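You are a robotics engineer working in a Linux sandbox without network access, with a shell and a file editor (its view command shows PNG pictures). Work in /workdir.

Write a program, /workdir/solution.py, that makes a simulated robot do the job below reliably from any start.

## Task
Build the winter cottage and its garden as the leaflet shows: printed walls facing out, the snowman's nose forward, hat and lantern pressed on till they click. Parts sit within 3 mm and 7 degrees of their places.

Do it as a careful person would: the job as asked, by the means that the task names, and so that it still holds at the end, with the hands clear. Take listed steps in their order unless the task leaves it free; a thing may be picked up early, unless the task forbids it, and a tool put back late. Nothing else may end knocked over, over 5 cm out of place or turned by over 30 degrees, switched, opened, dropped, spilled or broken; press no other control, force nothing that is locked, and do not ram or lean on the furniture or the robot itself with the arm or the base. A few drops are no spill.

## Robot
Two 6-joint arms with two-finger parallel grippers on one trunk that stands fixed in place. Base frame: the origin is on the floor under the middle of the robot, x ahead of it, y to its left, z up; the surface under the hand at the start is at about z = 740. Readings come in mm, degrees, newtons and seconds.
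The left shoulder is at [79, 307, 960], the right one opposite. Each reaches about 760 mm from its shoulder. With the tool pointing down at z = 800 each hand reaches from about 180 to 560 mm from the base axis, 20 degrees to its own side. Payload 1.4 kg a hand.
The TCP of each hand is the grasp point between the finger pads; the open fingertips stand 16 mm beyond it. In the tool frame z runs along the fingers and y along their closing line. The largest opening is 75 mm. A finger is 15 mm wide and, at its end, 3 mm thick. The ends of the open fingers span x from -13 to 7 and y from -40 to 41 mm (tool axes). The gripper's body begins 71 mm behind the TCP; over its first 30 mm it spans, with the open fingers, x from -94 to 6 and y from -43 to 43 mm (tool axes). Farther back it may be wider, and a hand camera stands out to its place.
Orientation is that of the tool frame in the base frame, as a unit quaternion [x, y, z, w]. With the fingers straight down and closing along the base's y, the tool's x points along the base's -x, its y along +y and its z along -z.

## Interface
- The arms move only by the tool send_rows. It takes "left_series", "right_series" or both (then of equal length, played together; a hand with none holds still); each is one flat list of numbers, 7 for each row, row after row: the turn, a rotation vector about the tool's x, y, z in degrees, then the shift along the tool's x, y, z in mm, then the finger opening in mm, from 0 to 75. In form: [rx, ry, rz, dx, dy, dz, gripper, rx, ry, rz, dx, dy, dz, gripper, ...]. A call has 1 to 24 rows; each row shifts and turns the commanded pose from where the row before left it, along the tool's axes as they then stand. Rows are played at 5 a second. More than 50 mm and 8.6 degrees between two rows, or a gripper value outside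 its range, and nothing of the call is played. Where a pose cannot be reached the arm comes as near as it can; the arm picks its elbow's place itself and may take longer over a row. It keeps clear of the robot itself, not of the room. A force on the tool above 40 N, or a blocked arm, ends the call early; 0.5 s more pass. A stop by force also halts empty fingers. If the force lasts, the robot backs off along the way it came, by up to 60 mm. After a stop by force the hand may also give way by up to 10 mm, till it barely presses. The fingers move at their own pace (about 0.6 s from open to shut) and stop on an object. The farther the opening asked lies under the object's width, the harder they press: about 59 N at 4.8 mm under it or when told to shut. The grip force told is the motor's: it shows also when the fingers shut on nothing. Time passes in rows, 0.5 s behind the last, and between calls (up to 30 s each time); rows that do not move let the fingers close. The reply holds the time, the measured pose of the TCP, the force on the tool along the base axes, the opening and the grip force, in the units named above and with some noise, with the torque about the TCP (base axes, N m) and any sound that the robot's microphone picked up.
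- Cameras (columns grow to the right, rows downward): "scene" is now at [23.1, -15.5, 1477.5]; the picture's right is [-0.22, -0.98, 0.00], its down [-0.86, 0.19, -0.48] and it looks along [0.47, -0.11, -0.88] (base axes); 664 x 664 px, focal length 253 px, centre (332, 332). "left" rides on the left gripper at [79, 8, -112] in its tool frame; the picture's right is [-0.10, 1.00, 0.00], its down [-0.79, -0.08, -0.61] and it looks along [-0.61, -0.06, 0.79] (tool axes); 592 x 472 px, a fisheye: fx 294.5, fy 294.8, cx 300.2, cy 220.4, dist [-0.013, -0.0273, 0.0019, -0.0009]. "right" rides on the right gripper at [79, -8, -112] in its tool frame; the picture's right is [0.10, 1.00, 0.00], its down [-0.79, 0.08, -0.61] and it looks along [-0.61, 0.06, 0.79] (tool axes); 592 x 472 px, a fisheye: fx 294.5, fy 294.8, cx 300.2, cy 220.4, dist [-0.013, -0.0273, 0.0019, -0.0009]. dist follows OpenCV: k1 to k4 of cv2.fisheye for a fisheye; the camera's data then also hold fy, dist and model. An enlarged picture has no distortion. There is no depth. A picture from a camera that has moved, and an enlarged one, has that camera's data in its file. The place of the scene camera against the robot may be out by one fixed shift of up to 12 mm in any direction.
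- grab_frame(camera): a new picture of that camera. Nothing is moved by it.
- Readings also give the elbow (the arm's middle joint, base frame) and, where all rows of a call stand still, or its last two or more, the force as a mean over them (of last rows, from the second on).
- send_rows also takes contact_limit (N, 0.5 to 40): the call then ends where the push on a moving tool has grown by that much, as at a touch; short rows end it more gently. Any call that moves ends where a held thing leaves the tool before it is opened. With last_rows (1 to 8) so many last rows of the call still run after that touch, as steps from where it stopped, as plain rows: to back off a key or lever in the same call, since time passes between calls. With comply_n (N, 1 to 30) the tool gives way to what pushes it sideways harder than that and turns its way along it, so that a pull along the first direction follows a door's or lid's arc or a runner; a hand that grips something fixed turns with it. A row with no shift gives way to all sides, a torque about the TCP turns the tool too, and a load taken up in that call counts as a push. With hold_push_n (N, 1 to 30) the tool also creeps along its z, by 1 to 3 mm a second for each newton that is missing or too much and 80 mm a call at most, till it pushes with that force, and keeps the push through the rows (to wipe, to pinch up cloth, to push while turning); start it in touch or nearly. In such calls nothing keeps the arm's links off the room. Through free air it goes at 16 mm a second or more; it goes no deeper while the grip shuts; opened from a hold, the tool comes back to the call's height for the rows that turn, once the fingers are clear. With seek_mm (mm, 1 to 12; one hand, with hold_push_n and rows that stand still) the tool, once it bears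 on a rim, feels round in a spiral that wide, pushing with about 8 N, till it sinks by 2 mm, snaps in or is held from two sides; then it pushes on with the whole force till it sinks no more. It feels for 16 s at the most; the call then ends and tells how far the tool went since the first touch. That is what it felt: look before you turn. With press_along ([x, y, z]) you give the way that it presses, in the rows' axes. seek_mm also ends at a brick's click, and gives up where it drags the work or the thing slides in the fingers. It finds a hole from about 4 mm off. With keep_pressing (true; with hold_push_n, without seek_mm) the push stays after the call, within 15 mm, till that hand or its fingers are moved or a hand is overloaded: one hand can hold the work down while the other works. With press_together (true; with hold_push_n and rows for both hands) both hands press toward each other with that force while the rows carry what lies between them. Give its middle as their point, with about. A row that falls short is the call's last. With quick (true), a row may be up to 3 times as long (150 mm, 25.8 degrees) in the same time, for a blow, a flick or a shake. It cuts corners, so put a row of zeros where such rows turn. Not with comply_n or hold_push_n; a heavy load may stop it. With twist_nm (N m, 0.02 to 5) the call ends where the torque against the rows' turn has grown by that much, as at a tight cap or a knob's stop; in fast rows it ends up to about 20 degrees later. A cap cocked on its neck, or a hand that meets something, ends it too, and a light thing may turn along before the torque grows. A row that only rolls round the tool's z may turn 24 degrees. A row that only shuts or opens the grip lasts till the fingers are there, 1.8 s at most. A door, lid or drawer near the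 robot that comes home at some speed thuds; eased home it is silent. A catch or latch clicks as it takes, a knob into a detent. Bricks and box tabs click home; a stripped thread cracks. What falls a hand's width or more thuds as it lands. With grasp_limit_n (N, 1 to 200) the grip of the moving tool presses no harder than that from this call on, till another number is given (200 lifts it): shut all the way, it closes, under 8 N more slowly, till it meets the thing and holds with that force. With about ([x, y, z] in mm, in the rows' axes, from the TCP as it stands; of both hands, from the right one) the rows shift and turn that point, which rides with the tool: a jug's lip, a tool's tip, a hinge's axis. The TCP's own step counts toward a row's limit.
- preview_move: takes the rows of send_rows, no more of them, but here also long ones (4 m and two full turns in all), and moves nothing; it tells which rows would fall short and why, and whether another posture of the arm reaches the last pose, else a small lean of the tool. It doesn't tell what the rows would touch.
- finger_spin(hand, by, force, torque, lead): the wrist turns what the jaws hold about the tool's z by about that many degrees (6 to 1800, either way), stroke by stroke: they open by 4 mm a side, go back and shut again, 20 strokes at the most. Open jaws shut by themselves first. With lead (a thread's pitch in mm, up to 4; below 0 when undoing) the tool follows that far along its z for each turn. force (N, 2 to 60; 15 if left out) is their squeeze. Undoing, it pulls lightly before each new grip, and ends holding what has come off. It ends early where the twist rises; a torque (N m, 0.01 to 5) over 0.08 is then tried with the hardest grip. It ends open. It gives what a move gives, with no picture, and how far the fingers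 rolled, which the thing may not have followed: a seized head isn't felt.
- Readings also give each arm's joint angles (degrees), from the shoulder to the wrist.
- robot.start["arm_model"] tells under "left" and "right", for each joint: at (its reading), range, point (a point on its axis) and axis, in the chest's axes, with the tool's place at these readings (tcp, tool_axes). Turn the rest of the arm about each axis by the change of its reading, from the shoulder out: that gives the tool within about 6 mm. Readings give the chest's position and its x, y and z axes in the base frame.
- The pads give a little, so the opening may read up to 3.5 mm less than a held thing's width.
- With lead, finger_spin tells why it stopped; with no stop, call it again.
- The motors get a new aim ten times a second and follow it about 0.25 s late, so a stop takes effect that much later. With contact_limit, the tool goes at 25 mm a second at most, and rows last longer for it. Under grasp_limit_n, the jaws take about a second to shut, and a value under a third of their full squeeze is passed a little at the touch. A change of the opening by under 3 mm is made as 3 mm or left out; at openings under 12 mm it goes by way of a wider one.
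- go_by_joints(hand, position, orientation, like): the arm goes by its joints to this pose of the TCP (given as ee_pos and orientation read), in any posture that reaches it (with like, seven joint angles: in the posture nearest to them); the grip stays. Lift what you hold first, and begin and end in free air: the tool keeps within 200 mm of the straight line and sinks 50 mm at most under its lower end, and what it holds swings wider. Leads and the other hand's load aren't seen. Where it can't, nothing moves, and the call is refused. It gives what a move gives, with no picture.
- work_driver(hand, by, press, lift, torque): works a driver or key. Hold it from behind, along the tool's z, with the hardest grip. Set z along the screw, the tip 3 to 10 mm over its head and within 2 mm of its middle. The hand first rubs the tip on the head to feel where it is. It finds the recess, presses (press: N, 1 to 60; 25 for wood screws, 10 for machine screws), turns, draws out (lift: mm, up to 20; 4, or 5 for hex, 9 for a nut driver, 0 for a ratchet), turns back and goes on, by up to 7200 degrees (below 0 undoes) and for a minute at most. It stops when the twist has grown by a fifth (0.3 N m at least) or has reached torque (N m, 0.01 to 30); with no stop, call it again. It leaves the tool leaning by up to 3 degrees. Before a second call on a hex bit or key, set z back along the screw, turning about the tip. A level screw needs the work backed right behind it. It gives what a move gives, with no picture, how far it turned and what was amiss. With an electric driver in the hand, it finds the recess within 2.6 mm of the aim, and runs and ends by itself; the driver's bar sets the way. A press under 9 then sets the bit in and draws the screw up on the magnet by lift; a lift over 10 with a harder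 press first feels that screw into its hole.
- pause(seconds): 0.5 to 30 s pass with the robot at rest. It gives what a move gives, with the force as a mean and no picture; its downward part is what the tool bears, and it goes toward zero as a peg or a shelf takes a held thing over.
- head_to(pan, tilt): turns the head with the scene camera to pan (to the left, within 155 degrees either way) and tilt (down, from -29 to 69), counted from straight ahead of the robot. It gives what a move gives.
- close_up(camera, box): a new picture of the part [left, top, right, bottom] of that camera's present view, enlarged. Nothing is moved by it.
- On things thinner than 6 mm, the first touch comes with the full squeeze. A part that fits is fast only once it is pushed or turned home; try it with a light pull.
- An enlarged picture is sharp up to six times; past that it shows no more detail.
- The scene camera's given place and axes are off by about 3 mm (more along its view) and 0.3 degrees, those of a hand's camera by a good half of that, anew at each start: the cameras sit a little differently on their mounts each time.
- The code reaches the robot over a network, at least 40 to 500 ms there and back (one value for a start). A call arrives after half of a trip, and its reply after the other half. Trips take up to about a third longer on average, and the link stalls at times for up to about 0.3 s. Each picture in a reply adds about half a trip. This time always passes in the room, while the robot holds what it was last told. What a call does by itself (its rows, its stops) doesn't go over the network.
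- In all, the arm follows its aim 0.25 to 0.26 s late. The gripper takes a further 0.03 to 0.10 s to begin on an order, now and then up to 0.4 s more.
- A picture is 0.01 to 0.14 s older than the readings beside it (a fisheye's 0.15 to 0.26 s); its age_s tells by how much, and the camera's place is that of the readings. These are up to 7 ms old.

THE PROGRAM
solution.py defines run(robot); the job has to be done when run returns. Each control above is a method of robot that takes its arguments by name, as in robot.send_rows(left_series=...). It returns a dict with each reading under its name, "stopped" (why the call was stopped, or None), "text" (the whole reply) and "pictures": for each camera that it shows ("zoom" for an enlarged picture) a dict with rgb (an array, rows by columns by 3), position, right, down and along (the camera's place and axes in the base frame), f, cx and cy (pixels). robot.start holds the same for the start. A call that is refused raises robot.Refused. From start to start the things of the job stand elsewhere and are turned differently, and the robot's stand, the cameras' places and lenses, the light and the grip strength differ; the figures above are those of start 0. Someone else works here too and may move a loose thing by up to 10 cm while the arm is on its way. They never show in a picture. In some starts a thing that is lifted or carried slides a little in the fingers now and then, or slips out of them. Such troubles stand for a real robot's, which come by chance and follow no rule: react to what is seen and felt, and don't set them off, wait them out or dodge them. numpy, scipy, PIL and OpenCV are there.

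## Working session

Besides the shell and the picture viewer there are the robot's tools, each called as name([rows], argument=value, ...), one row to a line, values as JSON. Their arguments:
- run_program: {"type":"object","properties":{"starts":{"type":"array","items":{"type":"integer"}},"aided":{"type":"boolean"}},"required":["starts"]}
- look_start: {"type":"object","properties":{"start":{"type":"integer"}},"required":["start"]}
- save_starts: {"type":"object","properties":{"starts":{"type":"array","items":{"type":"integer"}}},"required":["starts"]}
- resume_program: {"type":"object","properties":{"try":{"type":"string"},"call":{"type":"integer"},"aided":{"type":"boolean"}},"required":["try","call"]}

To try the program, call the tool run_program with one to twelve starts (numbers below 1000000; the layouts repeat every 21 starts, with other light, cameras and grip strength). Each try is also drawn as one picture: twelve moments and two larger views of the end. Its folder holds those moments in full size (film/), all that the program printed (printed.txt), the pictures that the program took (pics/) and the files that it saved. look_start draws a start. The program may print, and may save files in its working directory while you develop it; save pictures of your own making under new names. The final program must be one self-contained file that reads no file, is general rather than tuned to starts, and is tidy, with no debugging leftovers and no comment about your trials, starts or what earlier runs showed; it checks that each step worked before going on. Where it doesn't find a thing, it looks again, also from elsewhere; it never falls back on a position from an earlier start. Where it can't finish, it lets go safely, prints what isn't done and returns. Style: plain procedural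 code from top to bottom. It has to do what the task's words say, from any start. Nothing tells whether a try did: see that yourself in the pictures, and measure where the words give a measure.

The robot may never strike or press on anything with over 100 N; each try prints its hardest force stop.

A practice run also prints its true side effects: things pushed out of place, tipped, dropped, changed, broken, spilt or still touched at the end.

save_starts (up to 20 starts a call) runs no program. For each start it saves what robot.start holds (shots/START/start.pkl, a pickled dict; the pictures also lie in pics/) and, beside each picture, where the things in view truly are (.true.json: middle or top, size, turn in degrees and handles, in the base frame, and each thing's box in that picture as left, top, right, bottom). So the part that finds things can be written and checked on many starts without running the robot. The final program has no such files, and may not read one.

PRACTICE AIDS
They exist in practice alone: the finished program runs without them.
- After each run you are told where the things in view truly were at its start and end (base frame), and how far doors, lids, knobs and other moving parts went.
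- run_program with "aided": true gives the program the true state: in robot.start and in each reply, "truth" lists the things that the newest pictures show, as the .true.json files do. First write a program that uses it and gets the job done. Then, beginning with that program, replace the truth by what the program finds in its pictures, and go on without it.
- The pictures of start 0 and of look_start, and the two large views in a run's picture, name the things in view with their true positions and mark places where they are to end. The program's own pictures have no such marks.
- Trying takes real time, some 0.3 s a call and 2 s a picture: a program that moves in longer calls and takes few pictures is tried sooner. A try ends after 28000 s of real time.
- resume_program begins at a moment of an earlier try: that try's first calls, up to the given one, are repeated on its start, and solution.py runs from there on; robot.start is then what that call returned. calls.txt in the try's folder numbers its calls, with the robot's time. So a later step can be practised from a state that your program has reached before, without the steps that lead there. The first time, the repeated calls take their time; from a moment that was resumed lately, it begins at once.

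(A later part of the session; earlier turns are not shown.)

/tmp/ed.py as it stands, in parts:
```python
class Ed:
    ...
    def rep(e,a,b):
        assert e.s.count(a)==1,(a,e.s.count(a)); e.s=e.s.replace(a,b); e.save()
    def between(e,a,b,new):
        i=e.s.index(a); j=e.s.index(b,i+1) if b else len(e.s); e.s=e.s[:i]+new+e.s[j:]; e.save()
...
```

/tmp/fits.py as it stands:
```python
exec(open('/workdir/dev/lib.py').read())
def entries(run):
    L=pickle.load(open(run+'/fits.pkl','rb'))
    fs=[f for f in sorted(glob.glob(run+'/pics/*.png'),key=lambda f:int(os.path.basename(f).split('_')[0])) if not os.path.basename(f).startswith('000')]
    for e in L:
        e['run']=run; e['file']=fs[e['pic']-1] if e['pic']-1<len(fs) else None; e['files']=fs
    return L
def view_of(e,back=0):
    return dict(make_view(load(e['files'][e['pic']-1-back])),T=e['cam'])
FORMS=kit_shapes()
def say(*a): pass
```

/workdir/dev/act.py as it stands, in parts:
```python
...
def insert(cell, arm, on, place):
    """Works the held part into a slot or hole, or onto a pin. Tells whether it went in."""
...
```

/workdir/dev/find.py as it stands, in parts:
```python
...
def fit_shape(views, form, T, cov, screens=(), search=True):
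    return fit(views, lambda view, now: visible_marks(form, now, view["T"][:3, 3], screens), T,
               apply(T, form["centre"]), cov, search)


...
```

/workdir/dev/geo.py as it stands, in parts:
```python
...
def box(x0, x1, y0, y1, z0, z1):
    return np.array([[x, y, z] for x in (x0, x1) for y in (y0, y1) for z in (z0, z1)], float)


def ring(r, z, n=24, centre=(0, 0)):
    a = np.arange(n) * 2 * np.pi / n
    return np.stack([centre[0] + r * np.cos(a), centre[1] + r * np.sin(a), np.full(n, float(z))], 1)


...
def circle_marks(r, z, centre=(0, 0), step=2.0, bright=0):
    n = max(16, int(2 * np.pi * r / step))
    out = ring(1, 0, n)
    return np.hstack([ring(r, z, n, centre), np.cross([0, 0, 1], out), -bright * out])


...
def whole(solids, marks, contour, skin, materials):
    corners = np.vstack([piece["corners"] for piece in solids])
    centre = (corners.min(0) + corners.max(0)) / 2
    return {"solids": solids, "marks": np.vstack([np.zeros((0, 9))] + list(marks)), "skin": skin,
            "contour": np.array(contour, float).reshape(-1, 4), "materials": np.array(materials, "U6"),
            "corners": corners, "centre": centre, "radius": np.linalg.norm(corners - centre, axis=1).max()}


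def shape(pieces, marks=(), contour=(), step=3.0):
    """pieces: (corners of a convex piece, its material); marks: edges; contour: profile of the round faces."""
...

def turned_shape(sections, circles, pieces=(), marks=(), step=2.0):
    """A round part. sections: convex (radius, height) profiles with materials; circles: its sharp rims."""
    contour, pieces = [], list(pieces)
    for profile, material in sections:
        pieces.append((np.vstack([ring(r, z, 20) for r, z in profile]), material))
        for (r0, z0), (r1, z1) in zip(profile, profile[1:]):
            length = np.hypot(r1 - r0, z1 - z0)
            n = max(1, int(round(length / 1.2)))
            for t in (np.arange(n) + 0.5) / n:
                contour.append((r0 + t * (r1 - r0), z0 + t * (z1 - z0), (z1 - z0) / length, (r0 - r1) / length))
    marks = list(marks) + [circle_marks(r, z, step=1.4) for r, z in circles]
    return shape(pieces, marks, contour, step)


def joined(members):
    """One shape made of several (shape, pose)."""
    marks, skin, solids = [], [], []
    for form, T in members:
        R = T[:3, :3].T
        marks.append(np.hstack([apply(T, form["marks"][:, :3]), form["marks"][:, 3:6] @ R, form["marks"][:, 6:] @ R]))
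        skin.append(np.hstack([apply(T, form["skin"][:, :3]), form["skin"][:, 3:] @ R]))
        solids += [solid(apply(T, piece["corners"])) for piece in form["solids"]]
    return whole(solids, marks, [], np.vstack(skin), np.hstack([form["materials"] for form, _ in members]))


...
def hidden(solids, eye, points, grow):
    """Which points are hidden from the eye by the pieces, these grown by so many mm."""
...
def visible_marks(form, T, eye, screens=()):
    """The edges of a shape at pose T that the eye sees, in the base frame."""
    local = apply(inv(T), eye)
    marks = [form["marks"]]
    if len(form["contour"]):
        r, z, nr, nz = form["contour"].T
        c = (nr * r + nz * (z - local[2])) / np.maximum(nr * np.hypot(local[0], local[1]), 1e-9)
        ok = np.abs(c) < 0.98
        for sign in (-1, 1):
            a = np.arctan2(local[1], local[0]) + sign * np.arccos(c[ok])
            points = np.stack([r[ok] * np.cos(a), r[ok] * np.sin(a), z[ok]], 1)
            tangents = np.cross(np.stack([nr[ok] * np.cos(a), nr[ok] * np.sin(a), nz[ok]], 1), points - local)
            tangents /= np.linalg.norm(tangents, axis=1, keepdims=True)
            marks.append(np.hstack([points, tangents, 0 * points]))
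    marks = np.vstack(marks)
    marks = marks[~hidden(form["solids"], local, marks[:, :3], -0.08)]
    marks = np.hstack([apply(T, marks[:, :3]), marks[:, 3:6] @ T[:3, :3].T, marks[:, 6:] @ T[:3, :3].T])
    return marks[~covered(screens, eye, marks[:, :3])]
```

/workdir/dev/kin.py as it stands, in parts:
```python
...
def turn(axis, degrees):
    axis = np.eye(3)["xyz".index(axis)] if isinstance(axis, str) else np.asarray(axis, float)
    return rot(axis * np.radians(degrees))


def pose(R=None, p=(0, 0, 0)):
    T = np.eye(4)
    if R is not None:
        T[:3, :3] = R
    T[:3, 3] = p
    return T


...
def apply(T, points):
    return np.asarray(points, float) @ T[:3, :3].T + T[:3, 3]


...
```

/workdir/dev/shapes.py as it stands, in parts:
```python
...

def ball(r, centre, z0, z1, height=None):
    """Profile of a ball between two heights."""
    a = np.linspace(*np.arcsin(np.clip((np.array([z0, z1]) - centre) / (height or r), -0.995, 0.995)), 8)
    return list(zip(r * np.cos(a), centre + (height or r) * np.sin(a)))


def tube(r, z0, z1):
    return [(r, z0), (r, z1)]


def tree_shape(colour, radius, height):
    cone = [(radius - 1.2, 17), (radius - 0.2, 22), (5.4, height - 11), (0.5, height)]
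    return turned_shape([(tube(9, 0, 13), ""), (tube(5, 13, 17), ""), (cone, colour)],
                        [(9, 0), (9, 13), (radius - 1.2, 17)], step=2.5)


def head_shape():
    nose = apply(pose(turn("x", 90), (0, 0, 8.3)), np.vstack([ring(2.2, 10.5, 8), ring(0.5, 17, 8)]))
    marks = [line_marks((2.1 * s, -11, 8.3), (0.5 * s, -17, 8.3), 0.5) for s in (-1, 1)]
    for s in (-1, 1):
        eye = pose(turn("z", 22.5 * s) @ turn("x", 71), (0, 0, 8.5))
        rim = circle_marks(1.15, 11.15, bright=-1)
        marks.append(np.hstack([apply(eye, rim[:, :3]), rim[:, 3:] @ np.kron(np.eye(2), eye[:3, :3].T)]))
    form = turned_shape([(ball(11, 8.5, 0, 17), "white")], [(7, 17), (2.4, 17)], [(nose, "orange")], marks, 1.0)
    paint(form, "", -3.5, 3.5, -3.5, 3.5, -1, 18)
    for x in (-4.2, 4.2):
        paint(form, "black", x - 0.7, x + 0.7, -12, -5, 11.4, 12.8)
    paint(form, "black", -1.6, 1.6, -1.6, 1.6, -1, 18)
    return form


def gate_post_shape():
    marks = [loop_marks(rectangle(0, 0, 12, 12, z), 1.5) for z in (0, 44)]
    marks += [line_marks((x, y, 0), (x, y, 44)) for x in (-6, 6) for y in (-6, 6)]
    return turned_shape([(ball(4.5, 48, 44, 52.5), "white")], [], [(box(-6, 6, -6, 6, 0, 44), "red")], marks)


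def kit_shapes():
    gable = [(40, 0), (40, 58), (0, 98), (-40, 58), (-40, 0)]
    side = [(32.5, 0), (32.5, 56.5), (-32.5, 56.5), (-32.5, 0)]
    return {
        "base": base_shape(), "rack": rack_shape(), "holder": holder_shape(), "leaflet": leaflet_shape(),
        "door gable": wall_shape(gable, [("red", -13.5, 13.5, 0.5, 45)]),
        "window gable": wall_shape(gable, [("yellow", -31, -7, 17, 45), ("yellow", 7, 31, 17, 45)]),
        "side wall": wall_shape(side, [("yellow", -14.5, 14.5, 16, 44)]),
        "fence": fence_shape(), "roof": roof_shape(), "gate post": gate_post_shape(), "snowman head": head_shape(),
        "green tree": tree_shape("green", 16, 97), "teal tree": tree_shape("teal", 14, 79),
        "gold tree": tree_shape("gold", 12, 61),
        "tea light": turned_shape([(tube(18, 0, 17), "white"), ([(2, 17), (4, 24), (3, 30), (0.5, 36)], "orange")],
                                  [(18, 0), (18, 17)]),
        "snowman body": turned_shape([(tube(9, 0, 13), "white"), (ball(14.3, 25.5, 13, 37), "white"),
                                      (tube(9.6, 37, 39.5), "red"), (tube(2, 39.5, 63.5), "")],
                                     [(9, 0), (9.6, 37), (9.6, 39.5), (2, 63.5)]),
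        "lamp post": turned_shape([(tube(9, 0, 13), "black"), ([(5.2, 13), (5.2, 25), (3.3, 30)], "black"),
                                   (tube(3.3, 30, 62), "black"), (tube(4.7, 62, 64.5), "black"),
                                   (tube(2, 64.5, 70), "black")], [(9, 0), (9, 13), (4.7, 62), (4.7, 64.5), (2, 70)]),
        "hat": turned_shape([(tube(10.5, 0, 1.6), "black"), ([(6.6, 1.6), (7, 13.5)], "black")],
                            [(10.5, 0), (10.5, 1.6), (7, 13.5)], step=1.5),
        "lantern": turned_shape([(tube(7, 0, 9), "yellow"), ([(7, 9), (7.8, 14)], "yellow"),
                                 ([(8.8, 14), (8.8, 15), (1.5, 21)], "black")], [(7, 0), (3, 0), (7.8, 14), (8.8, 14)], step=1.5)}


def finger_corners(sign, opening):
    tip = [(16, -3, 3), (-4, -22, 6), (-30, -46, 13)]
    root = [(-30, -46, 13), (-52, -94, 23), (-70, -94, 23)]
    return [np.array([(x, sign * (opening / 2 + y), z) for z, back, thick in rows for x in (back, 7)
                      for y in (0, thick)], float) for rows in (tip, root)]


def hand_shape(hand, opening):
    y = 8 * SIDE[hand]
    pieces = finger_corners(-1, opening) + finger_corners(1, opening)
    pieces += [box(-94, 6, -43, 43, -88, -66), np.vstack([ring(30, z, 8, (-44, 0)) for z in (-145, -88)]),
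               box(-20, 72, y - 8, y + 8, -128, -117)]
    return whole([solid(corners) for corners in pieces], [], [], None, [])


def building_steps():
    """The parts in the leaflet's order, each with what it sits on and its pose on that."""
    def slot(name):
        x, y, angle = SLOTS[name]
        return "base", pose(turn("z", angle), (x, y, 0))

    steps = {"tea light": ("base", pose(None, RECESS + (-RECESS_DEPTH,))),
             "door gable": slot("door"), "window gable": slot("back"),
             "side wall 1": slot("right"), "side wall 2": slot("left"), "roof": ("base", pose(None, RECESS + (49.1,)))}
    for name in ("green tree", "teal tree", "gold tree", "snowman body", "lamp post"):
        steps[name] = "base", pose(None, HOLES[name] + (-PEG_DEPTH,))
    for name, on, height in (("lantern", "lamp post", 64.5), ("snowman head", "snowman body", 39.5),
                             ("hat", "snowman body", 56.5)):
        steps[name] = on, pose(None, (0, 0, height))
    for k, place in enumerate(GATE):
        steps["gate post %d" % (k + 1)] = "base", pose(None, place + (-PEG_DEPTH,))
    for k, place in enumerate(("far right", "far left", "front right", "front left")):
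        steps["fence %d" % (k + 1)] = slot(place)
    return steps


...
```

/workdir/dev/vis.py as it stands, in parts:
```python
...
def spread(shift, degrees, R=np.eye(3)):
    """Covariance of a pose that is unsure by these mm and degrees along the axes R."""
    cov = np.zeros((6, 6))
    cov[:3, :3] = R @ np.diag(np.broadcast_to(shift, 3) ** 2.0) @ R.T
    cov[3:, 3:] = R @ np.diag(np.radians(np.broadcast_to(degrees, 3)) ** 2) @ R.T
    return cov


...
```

View /workdir/pics/a.png

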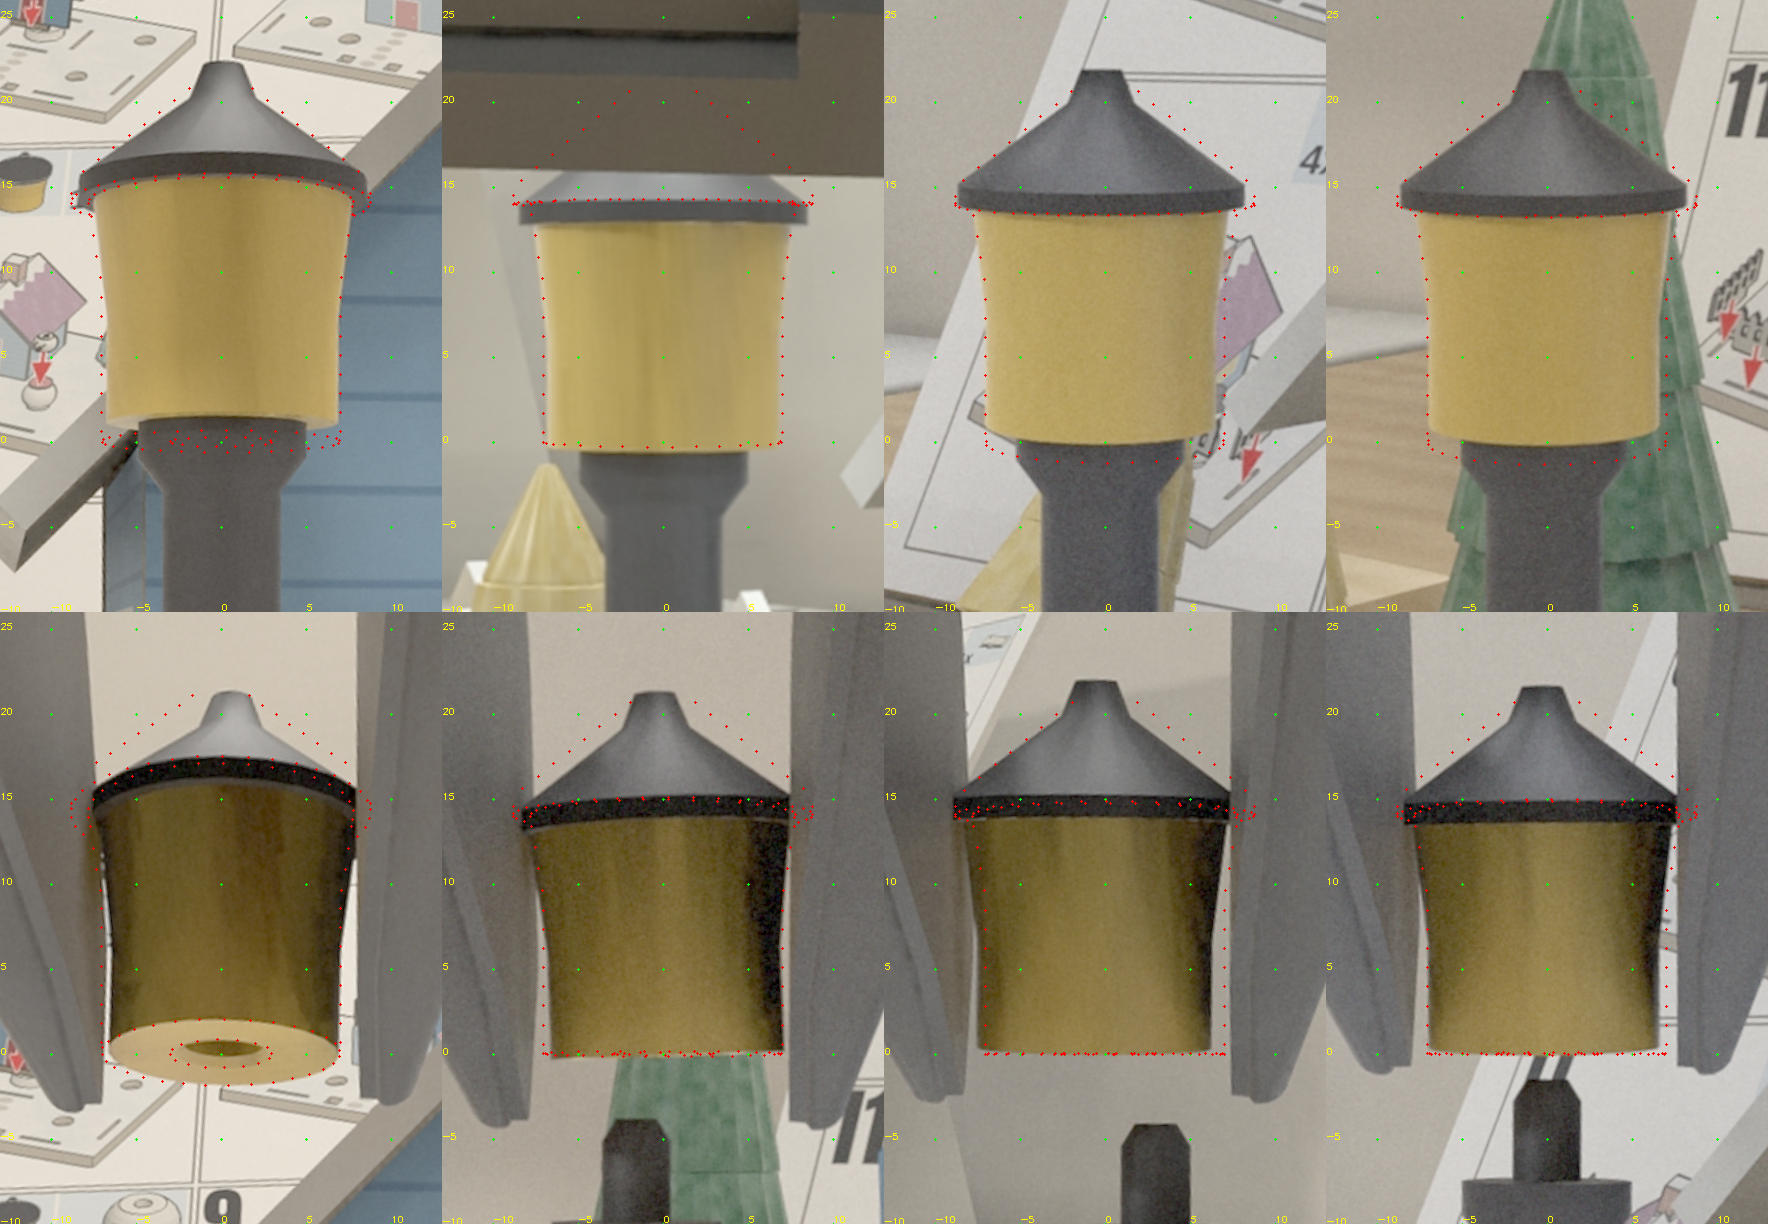

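```bash
cd /workdir; cp -r dev dev_old5; cd dev; cat > /tmp/e.py <<'E'
import sys; sys.path.insert(0,'/workdir/dev')
from ed import Ed
e=Ed('geo.py')
e.rep('''    return {"solids": solids, "marks": np.vstack([np.zeros((0, 9))] + list(marks)), "skin": skin,
''','''    return {"solids": solids, "marks": np.vstack([np.zeros((0, 9))] + list(marks)), "skin": skin, "globes": [],
''')
e.between('def turned_shape','def joined','''def ball(r, centre, z0, z1):
    """Profile of a ball between two heights."""
    a = np.linspace(*np.arcsin(np.clip((np.array([z0, z1]) - centre) / r, -0.995, 0.995)), 8)
    return list(zip(r * np.cos(a), centre + r * np.sin(a)))


def turned_shape(sections, circles, pieces=(), marks=(), step=2.0, globes=()):
    """A round part. sections: convex (radius, height) profiles with materials; circles: its sharp rims.

    globes: white balls on its axis, each as radius, centre and the heights between which it shows.
    """
    contour, pieces = [], list(pieces)
    for profile, material in list(sections) + [(ball(*globe), "white") for globe in globes]:
        pieces.append((np.vstack([ring(r, z, 20) for r, z in profile]), material))
    for profile, _ in sections:
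        for (r0, z0), (r1, z1) in zip(profile, profile[1:]):
            length = np.hypot(r1 - r0, z1 - z0)
            n = max(1, int(round(length / 1.2)))
            for t in (np.arange(n) + 0.5) / n:
                contour.append((r0 + t * (r1 - r0), z0 + t * (z1 - z0), (z1 - z0) / length, (r0 - r1) / length))
    marks = list(marks) + [circle_marks(r, z, step=1.4) for r, z in circles]
    return dict(shape(pieces, marks, contour, step), globes=globes)


''')
e.rep('''    marks = np.vstack(marks)
    marks = marks[~hidden(form["solids"], local''','''    for r, centre, z0, z1 in form["globes"]:
        way = local - (0, 0, centre)
        near = r / np.linalg.norm(way)
        R = Rotation.align_vectors([way], [(0, 0, 1)])[0].as_matrix()
        outline = circle_marks(r * np.sqrt(1 - near ** 2), r * near, step=1.3) @ np.kron(np.eye(3), R.T)
        outline[:, 2] += centre
        marks.append(outline[(outline[:, 2] > z0) & (outline[:, 2] < z1)])
    marks = np.vstack(marks)
    marks = marks[~hidden(form["solids"], local''')
e=Ed('shapes.py')
e.between('def ball(','def tube','')
e.between('def tree_shape','def head_shape','''FOOT = [(8.3, 0), (9, 0.8), (9, 13)]


def tree_shape(colour, radius, height):
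    levels = np.linspace(17, height, 6)
    tiers = [[(low * radius, z0), (high * radius, z1)] for low, high, z0, z1
             in zip((1.06, 0.89, 0.72, 0.55, 0.38), (0.8, 0.67, 0.54, 0.41, 0.04), levels, levels[1:])]
    return turned_shape([(FOOT, ""), (tube(4, 13, 17), "")] + [(tier, colour) for tier in tiers],
                        FOOT[1:] + [(1.04 * radius, 16.8)], step=2.5)


''')
e.rep('''turned_shape([(ball(11, 8.5, 0, 17), "white")], [(7, 17), (2.4, 17)], [(nose, "orange")], marks, 1.0)''',
 '''turned_shape([], [(6.65, 17.1), (2.35, 17.1), (6.65, -0.1), (2.35, -0.1)], [(nose, "orange")], marks, 1.0,
                        [(11, 8.5, 0, 17)])''')
e.rep('''turned_shape([(ball(4.5, 48, 44, 52.5), "white")], [], [(box(-6, 6, -6, 6, 0, 44), "red")], marks)''',
 '''turned_shape([], [], [(box(-6, 6, -6, 6, 0, 44), "red")], marks, globes=[(4.5, 48, 44, 52.5)])''')
e.between('        "snowman body": turned_shape','        "hat": turned','''        "snowman body": turned_shape([(FOOT, "white"), (tube(9.6, 37, 39.5), "red"), (tube(2, 39.5, 63.5), "")],
                                     [FOOT[1], (9.6, 37), (9.6, 39.5), (2, 63.5)], globes=[(14.3, 25.5, 13, 37)]),
        "lamp post": turned_shape([(profile, "black") for profile in (
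            FOOT, [(5.2, 13), (5.2, 25), (3.3, 30)], tube(3.3, 30, 60.2), [(3.3, 60.2), (4.8, 62.2), (4.8, 64)],
            [(2, 64), (2, 69), (1.3, 70)])], FOOT[1:] + [(4.8, 64), (1.3, 70)]),
''')
e.between('        "lantern": turned_shape','\n\n\ndef finger_corners','''        "lantern": turned_shape([(tube(6.72, 0, 6), "yellow"), ([(6.72, 6), (7.5, 13.2)], "yellow"),
                                 ([(8.45, 13.2), (8.45, 14.5), (1.9, 19.1)], "black"), ([(1.9, 19.1), (1.2, 21.2)], "black")],
                                [(6.72, 0), (2.3, 0), (7.5, 13.2), (8.45, 13.2), (8.45, 14.5)], step=1.5)}''')
e.rep('("lantern", "lamp post", 64.5)','("lantern", "lamp post", 64)')
E
python3 /tmp/e.py; cat ed.py; cat > /tmp/scale.py <<'E'
exec(open('/tmp/fits.py').read())
A=sum((entries(r) for r in sorted(glob.glob('/workdir/runs/029_*'))),[])
for name in sys.argv[1].split(','):
    out=[];sh=[]
    for e in A:
        if e['tag'].rstrip(' 12')==name and e['share']>0.5 and e['T'][2,2]>0.999 and e['T'][2,3]>746.5 and e['file'] and 'zoom' in e['file']:
            v=view_of(e); form=FORMS[name]; c=apply(e['T'],form['centre']); ray=c-v['T'][:3,3]; D=np.linalg.norm(ray); ray/=D
            cov=spread(0.7,(0.7,0.7,3*(name in('snowman head','gate post')))); cov[:3,:3]+=36*np.outer(ray,ray)
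            scr=[(hand_shape('right',0),np.eye(4),0)]
            b=pose(turn('z',0),(e['T'][0,3],e['T'][1,3],758)); scr=[(FORMS['holder'],b,-0.2)] if e['T'][2,3]<757 else []
            f=fit_shape([v],form,e['T'],cov,scr,False); f=fit_shape([v],form,f['T'],cov,scr,False)
            f0=fit_shape([v],form,e['T'],spread(0.5,0.5),scr,False)
            if f['count']>50:
                out.append((apply(f['T'],form['centre'])-c)@ray/D*100); sh.append((e['share'],f0['share'],f['share']))
            if len(out)>=24: break
    print(name,len(out),'depth %% median %.2f mad %.2f'%(np.median(out),np.median(np.abs(out-np.median(out)))),'share old/new/free',np.median(sh,0).round(2))
E
python3 /tmp/scale.py "lantern,hat,snowman head,snowman body,lamp post,gate post,tea light,green tree,teal tree,gold tree"; grep -h "touch" ../runs/029*/log.txt | wc -l
```

```text
class Ed:
    def __init__(e,f): e.f='/workdir/dev/'+f; e.s=open(e.f).read()
    def rep(e,a,b):
        assert e.s.count(a)==1,(a,e.s.count(a)); e.s=e.s.replace(a,b); e.save()
    def between(e,a,b,new):
        i=e.s.index(a); j=e.s.index(b,i+1) if b else len(e.s); e.s=e.s[:i]+new+e.s[j:]; e.save()
    def save(e): open(e.f,'w').write(e.s)
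lantern 19 depth % median 0.28 mad 0.45 share old/new/free [0.66 0.89 0.93]
hat 21 depth % median 0.17 mad 0.17 share old/new/free [0.81 0.82 0.82]
snowman head 20 depth % median 2.47 mad 0.24 share old/new/free [0.71 0.62 0.8 ]
snowman body 24 depth % median -0.89 mad 0.38 share old/new/free [0.73 0.64 0.71]
lamp post 24 depth % median -1.16 mad 0.64 share old/new/free [0.61 0.83 0.85]
gate post 24 depth % median -0.26 mad 0.17 share old/new/free [0.85 0.8  0.8 ]
tea light 13 depth % median -0.26 mad 0.24 share old/new/free [0.69 0.7  0.71]
green tree 9 depth % median -0.21 mad 0.57 share old/new/free [0.54 0.68 0.72]
teal tree 22 depth % median -1.45 mad 0.24 share old/new/free [0.57 0.63 0.65]
gold tree 21 depth % median -1.22 mad 0.64 share old/new/free [0.63 0.55 0.62]
231
```

```bash
cd /workdir/dev; wc -l *.py
```

```text
   371 act.py
   297 arm.py
    50 base_exp.py
    19 build.py
   134 dev.py
    38 e1.py
   138 e10.py
    23 e11.py
    18 e12.py
    20 e13.py
    22 e14.py
    25 e15.py
    15 e16.py
     7 e17.py
    15 e2.py
    26 e3.py
    48 e4.py
    51 e5.py
    42 e6.py
    36 e7.py
    22 e8.py
    48 e9.py
     7 ed.py
   118 find.py
   192 geo.py
     8 head.py
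   167 job.py
   112 kin.py
    52 lib.py
    16 lint.py
   368 look.py
    43 main.py
    13 map.py
    20 ortho.py
    29 pl.py
    27 pl2.py
   220 plan.py
   141 room.py
   203 shapes.py
    14 sheet.py
   184 survey.py
   194 vis.py
  3593 total
```

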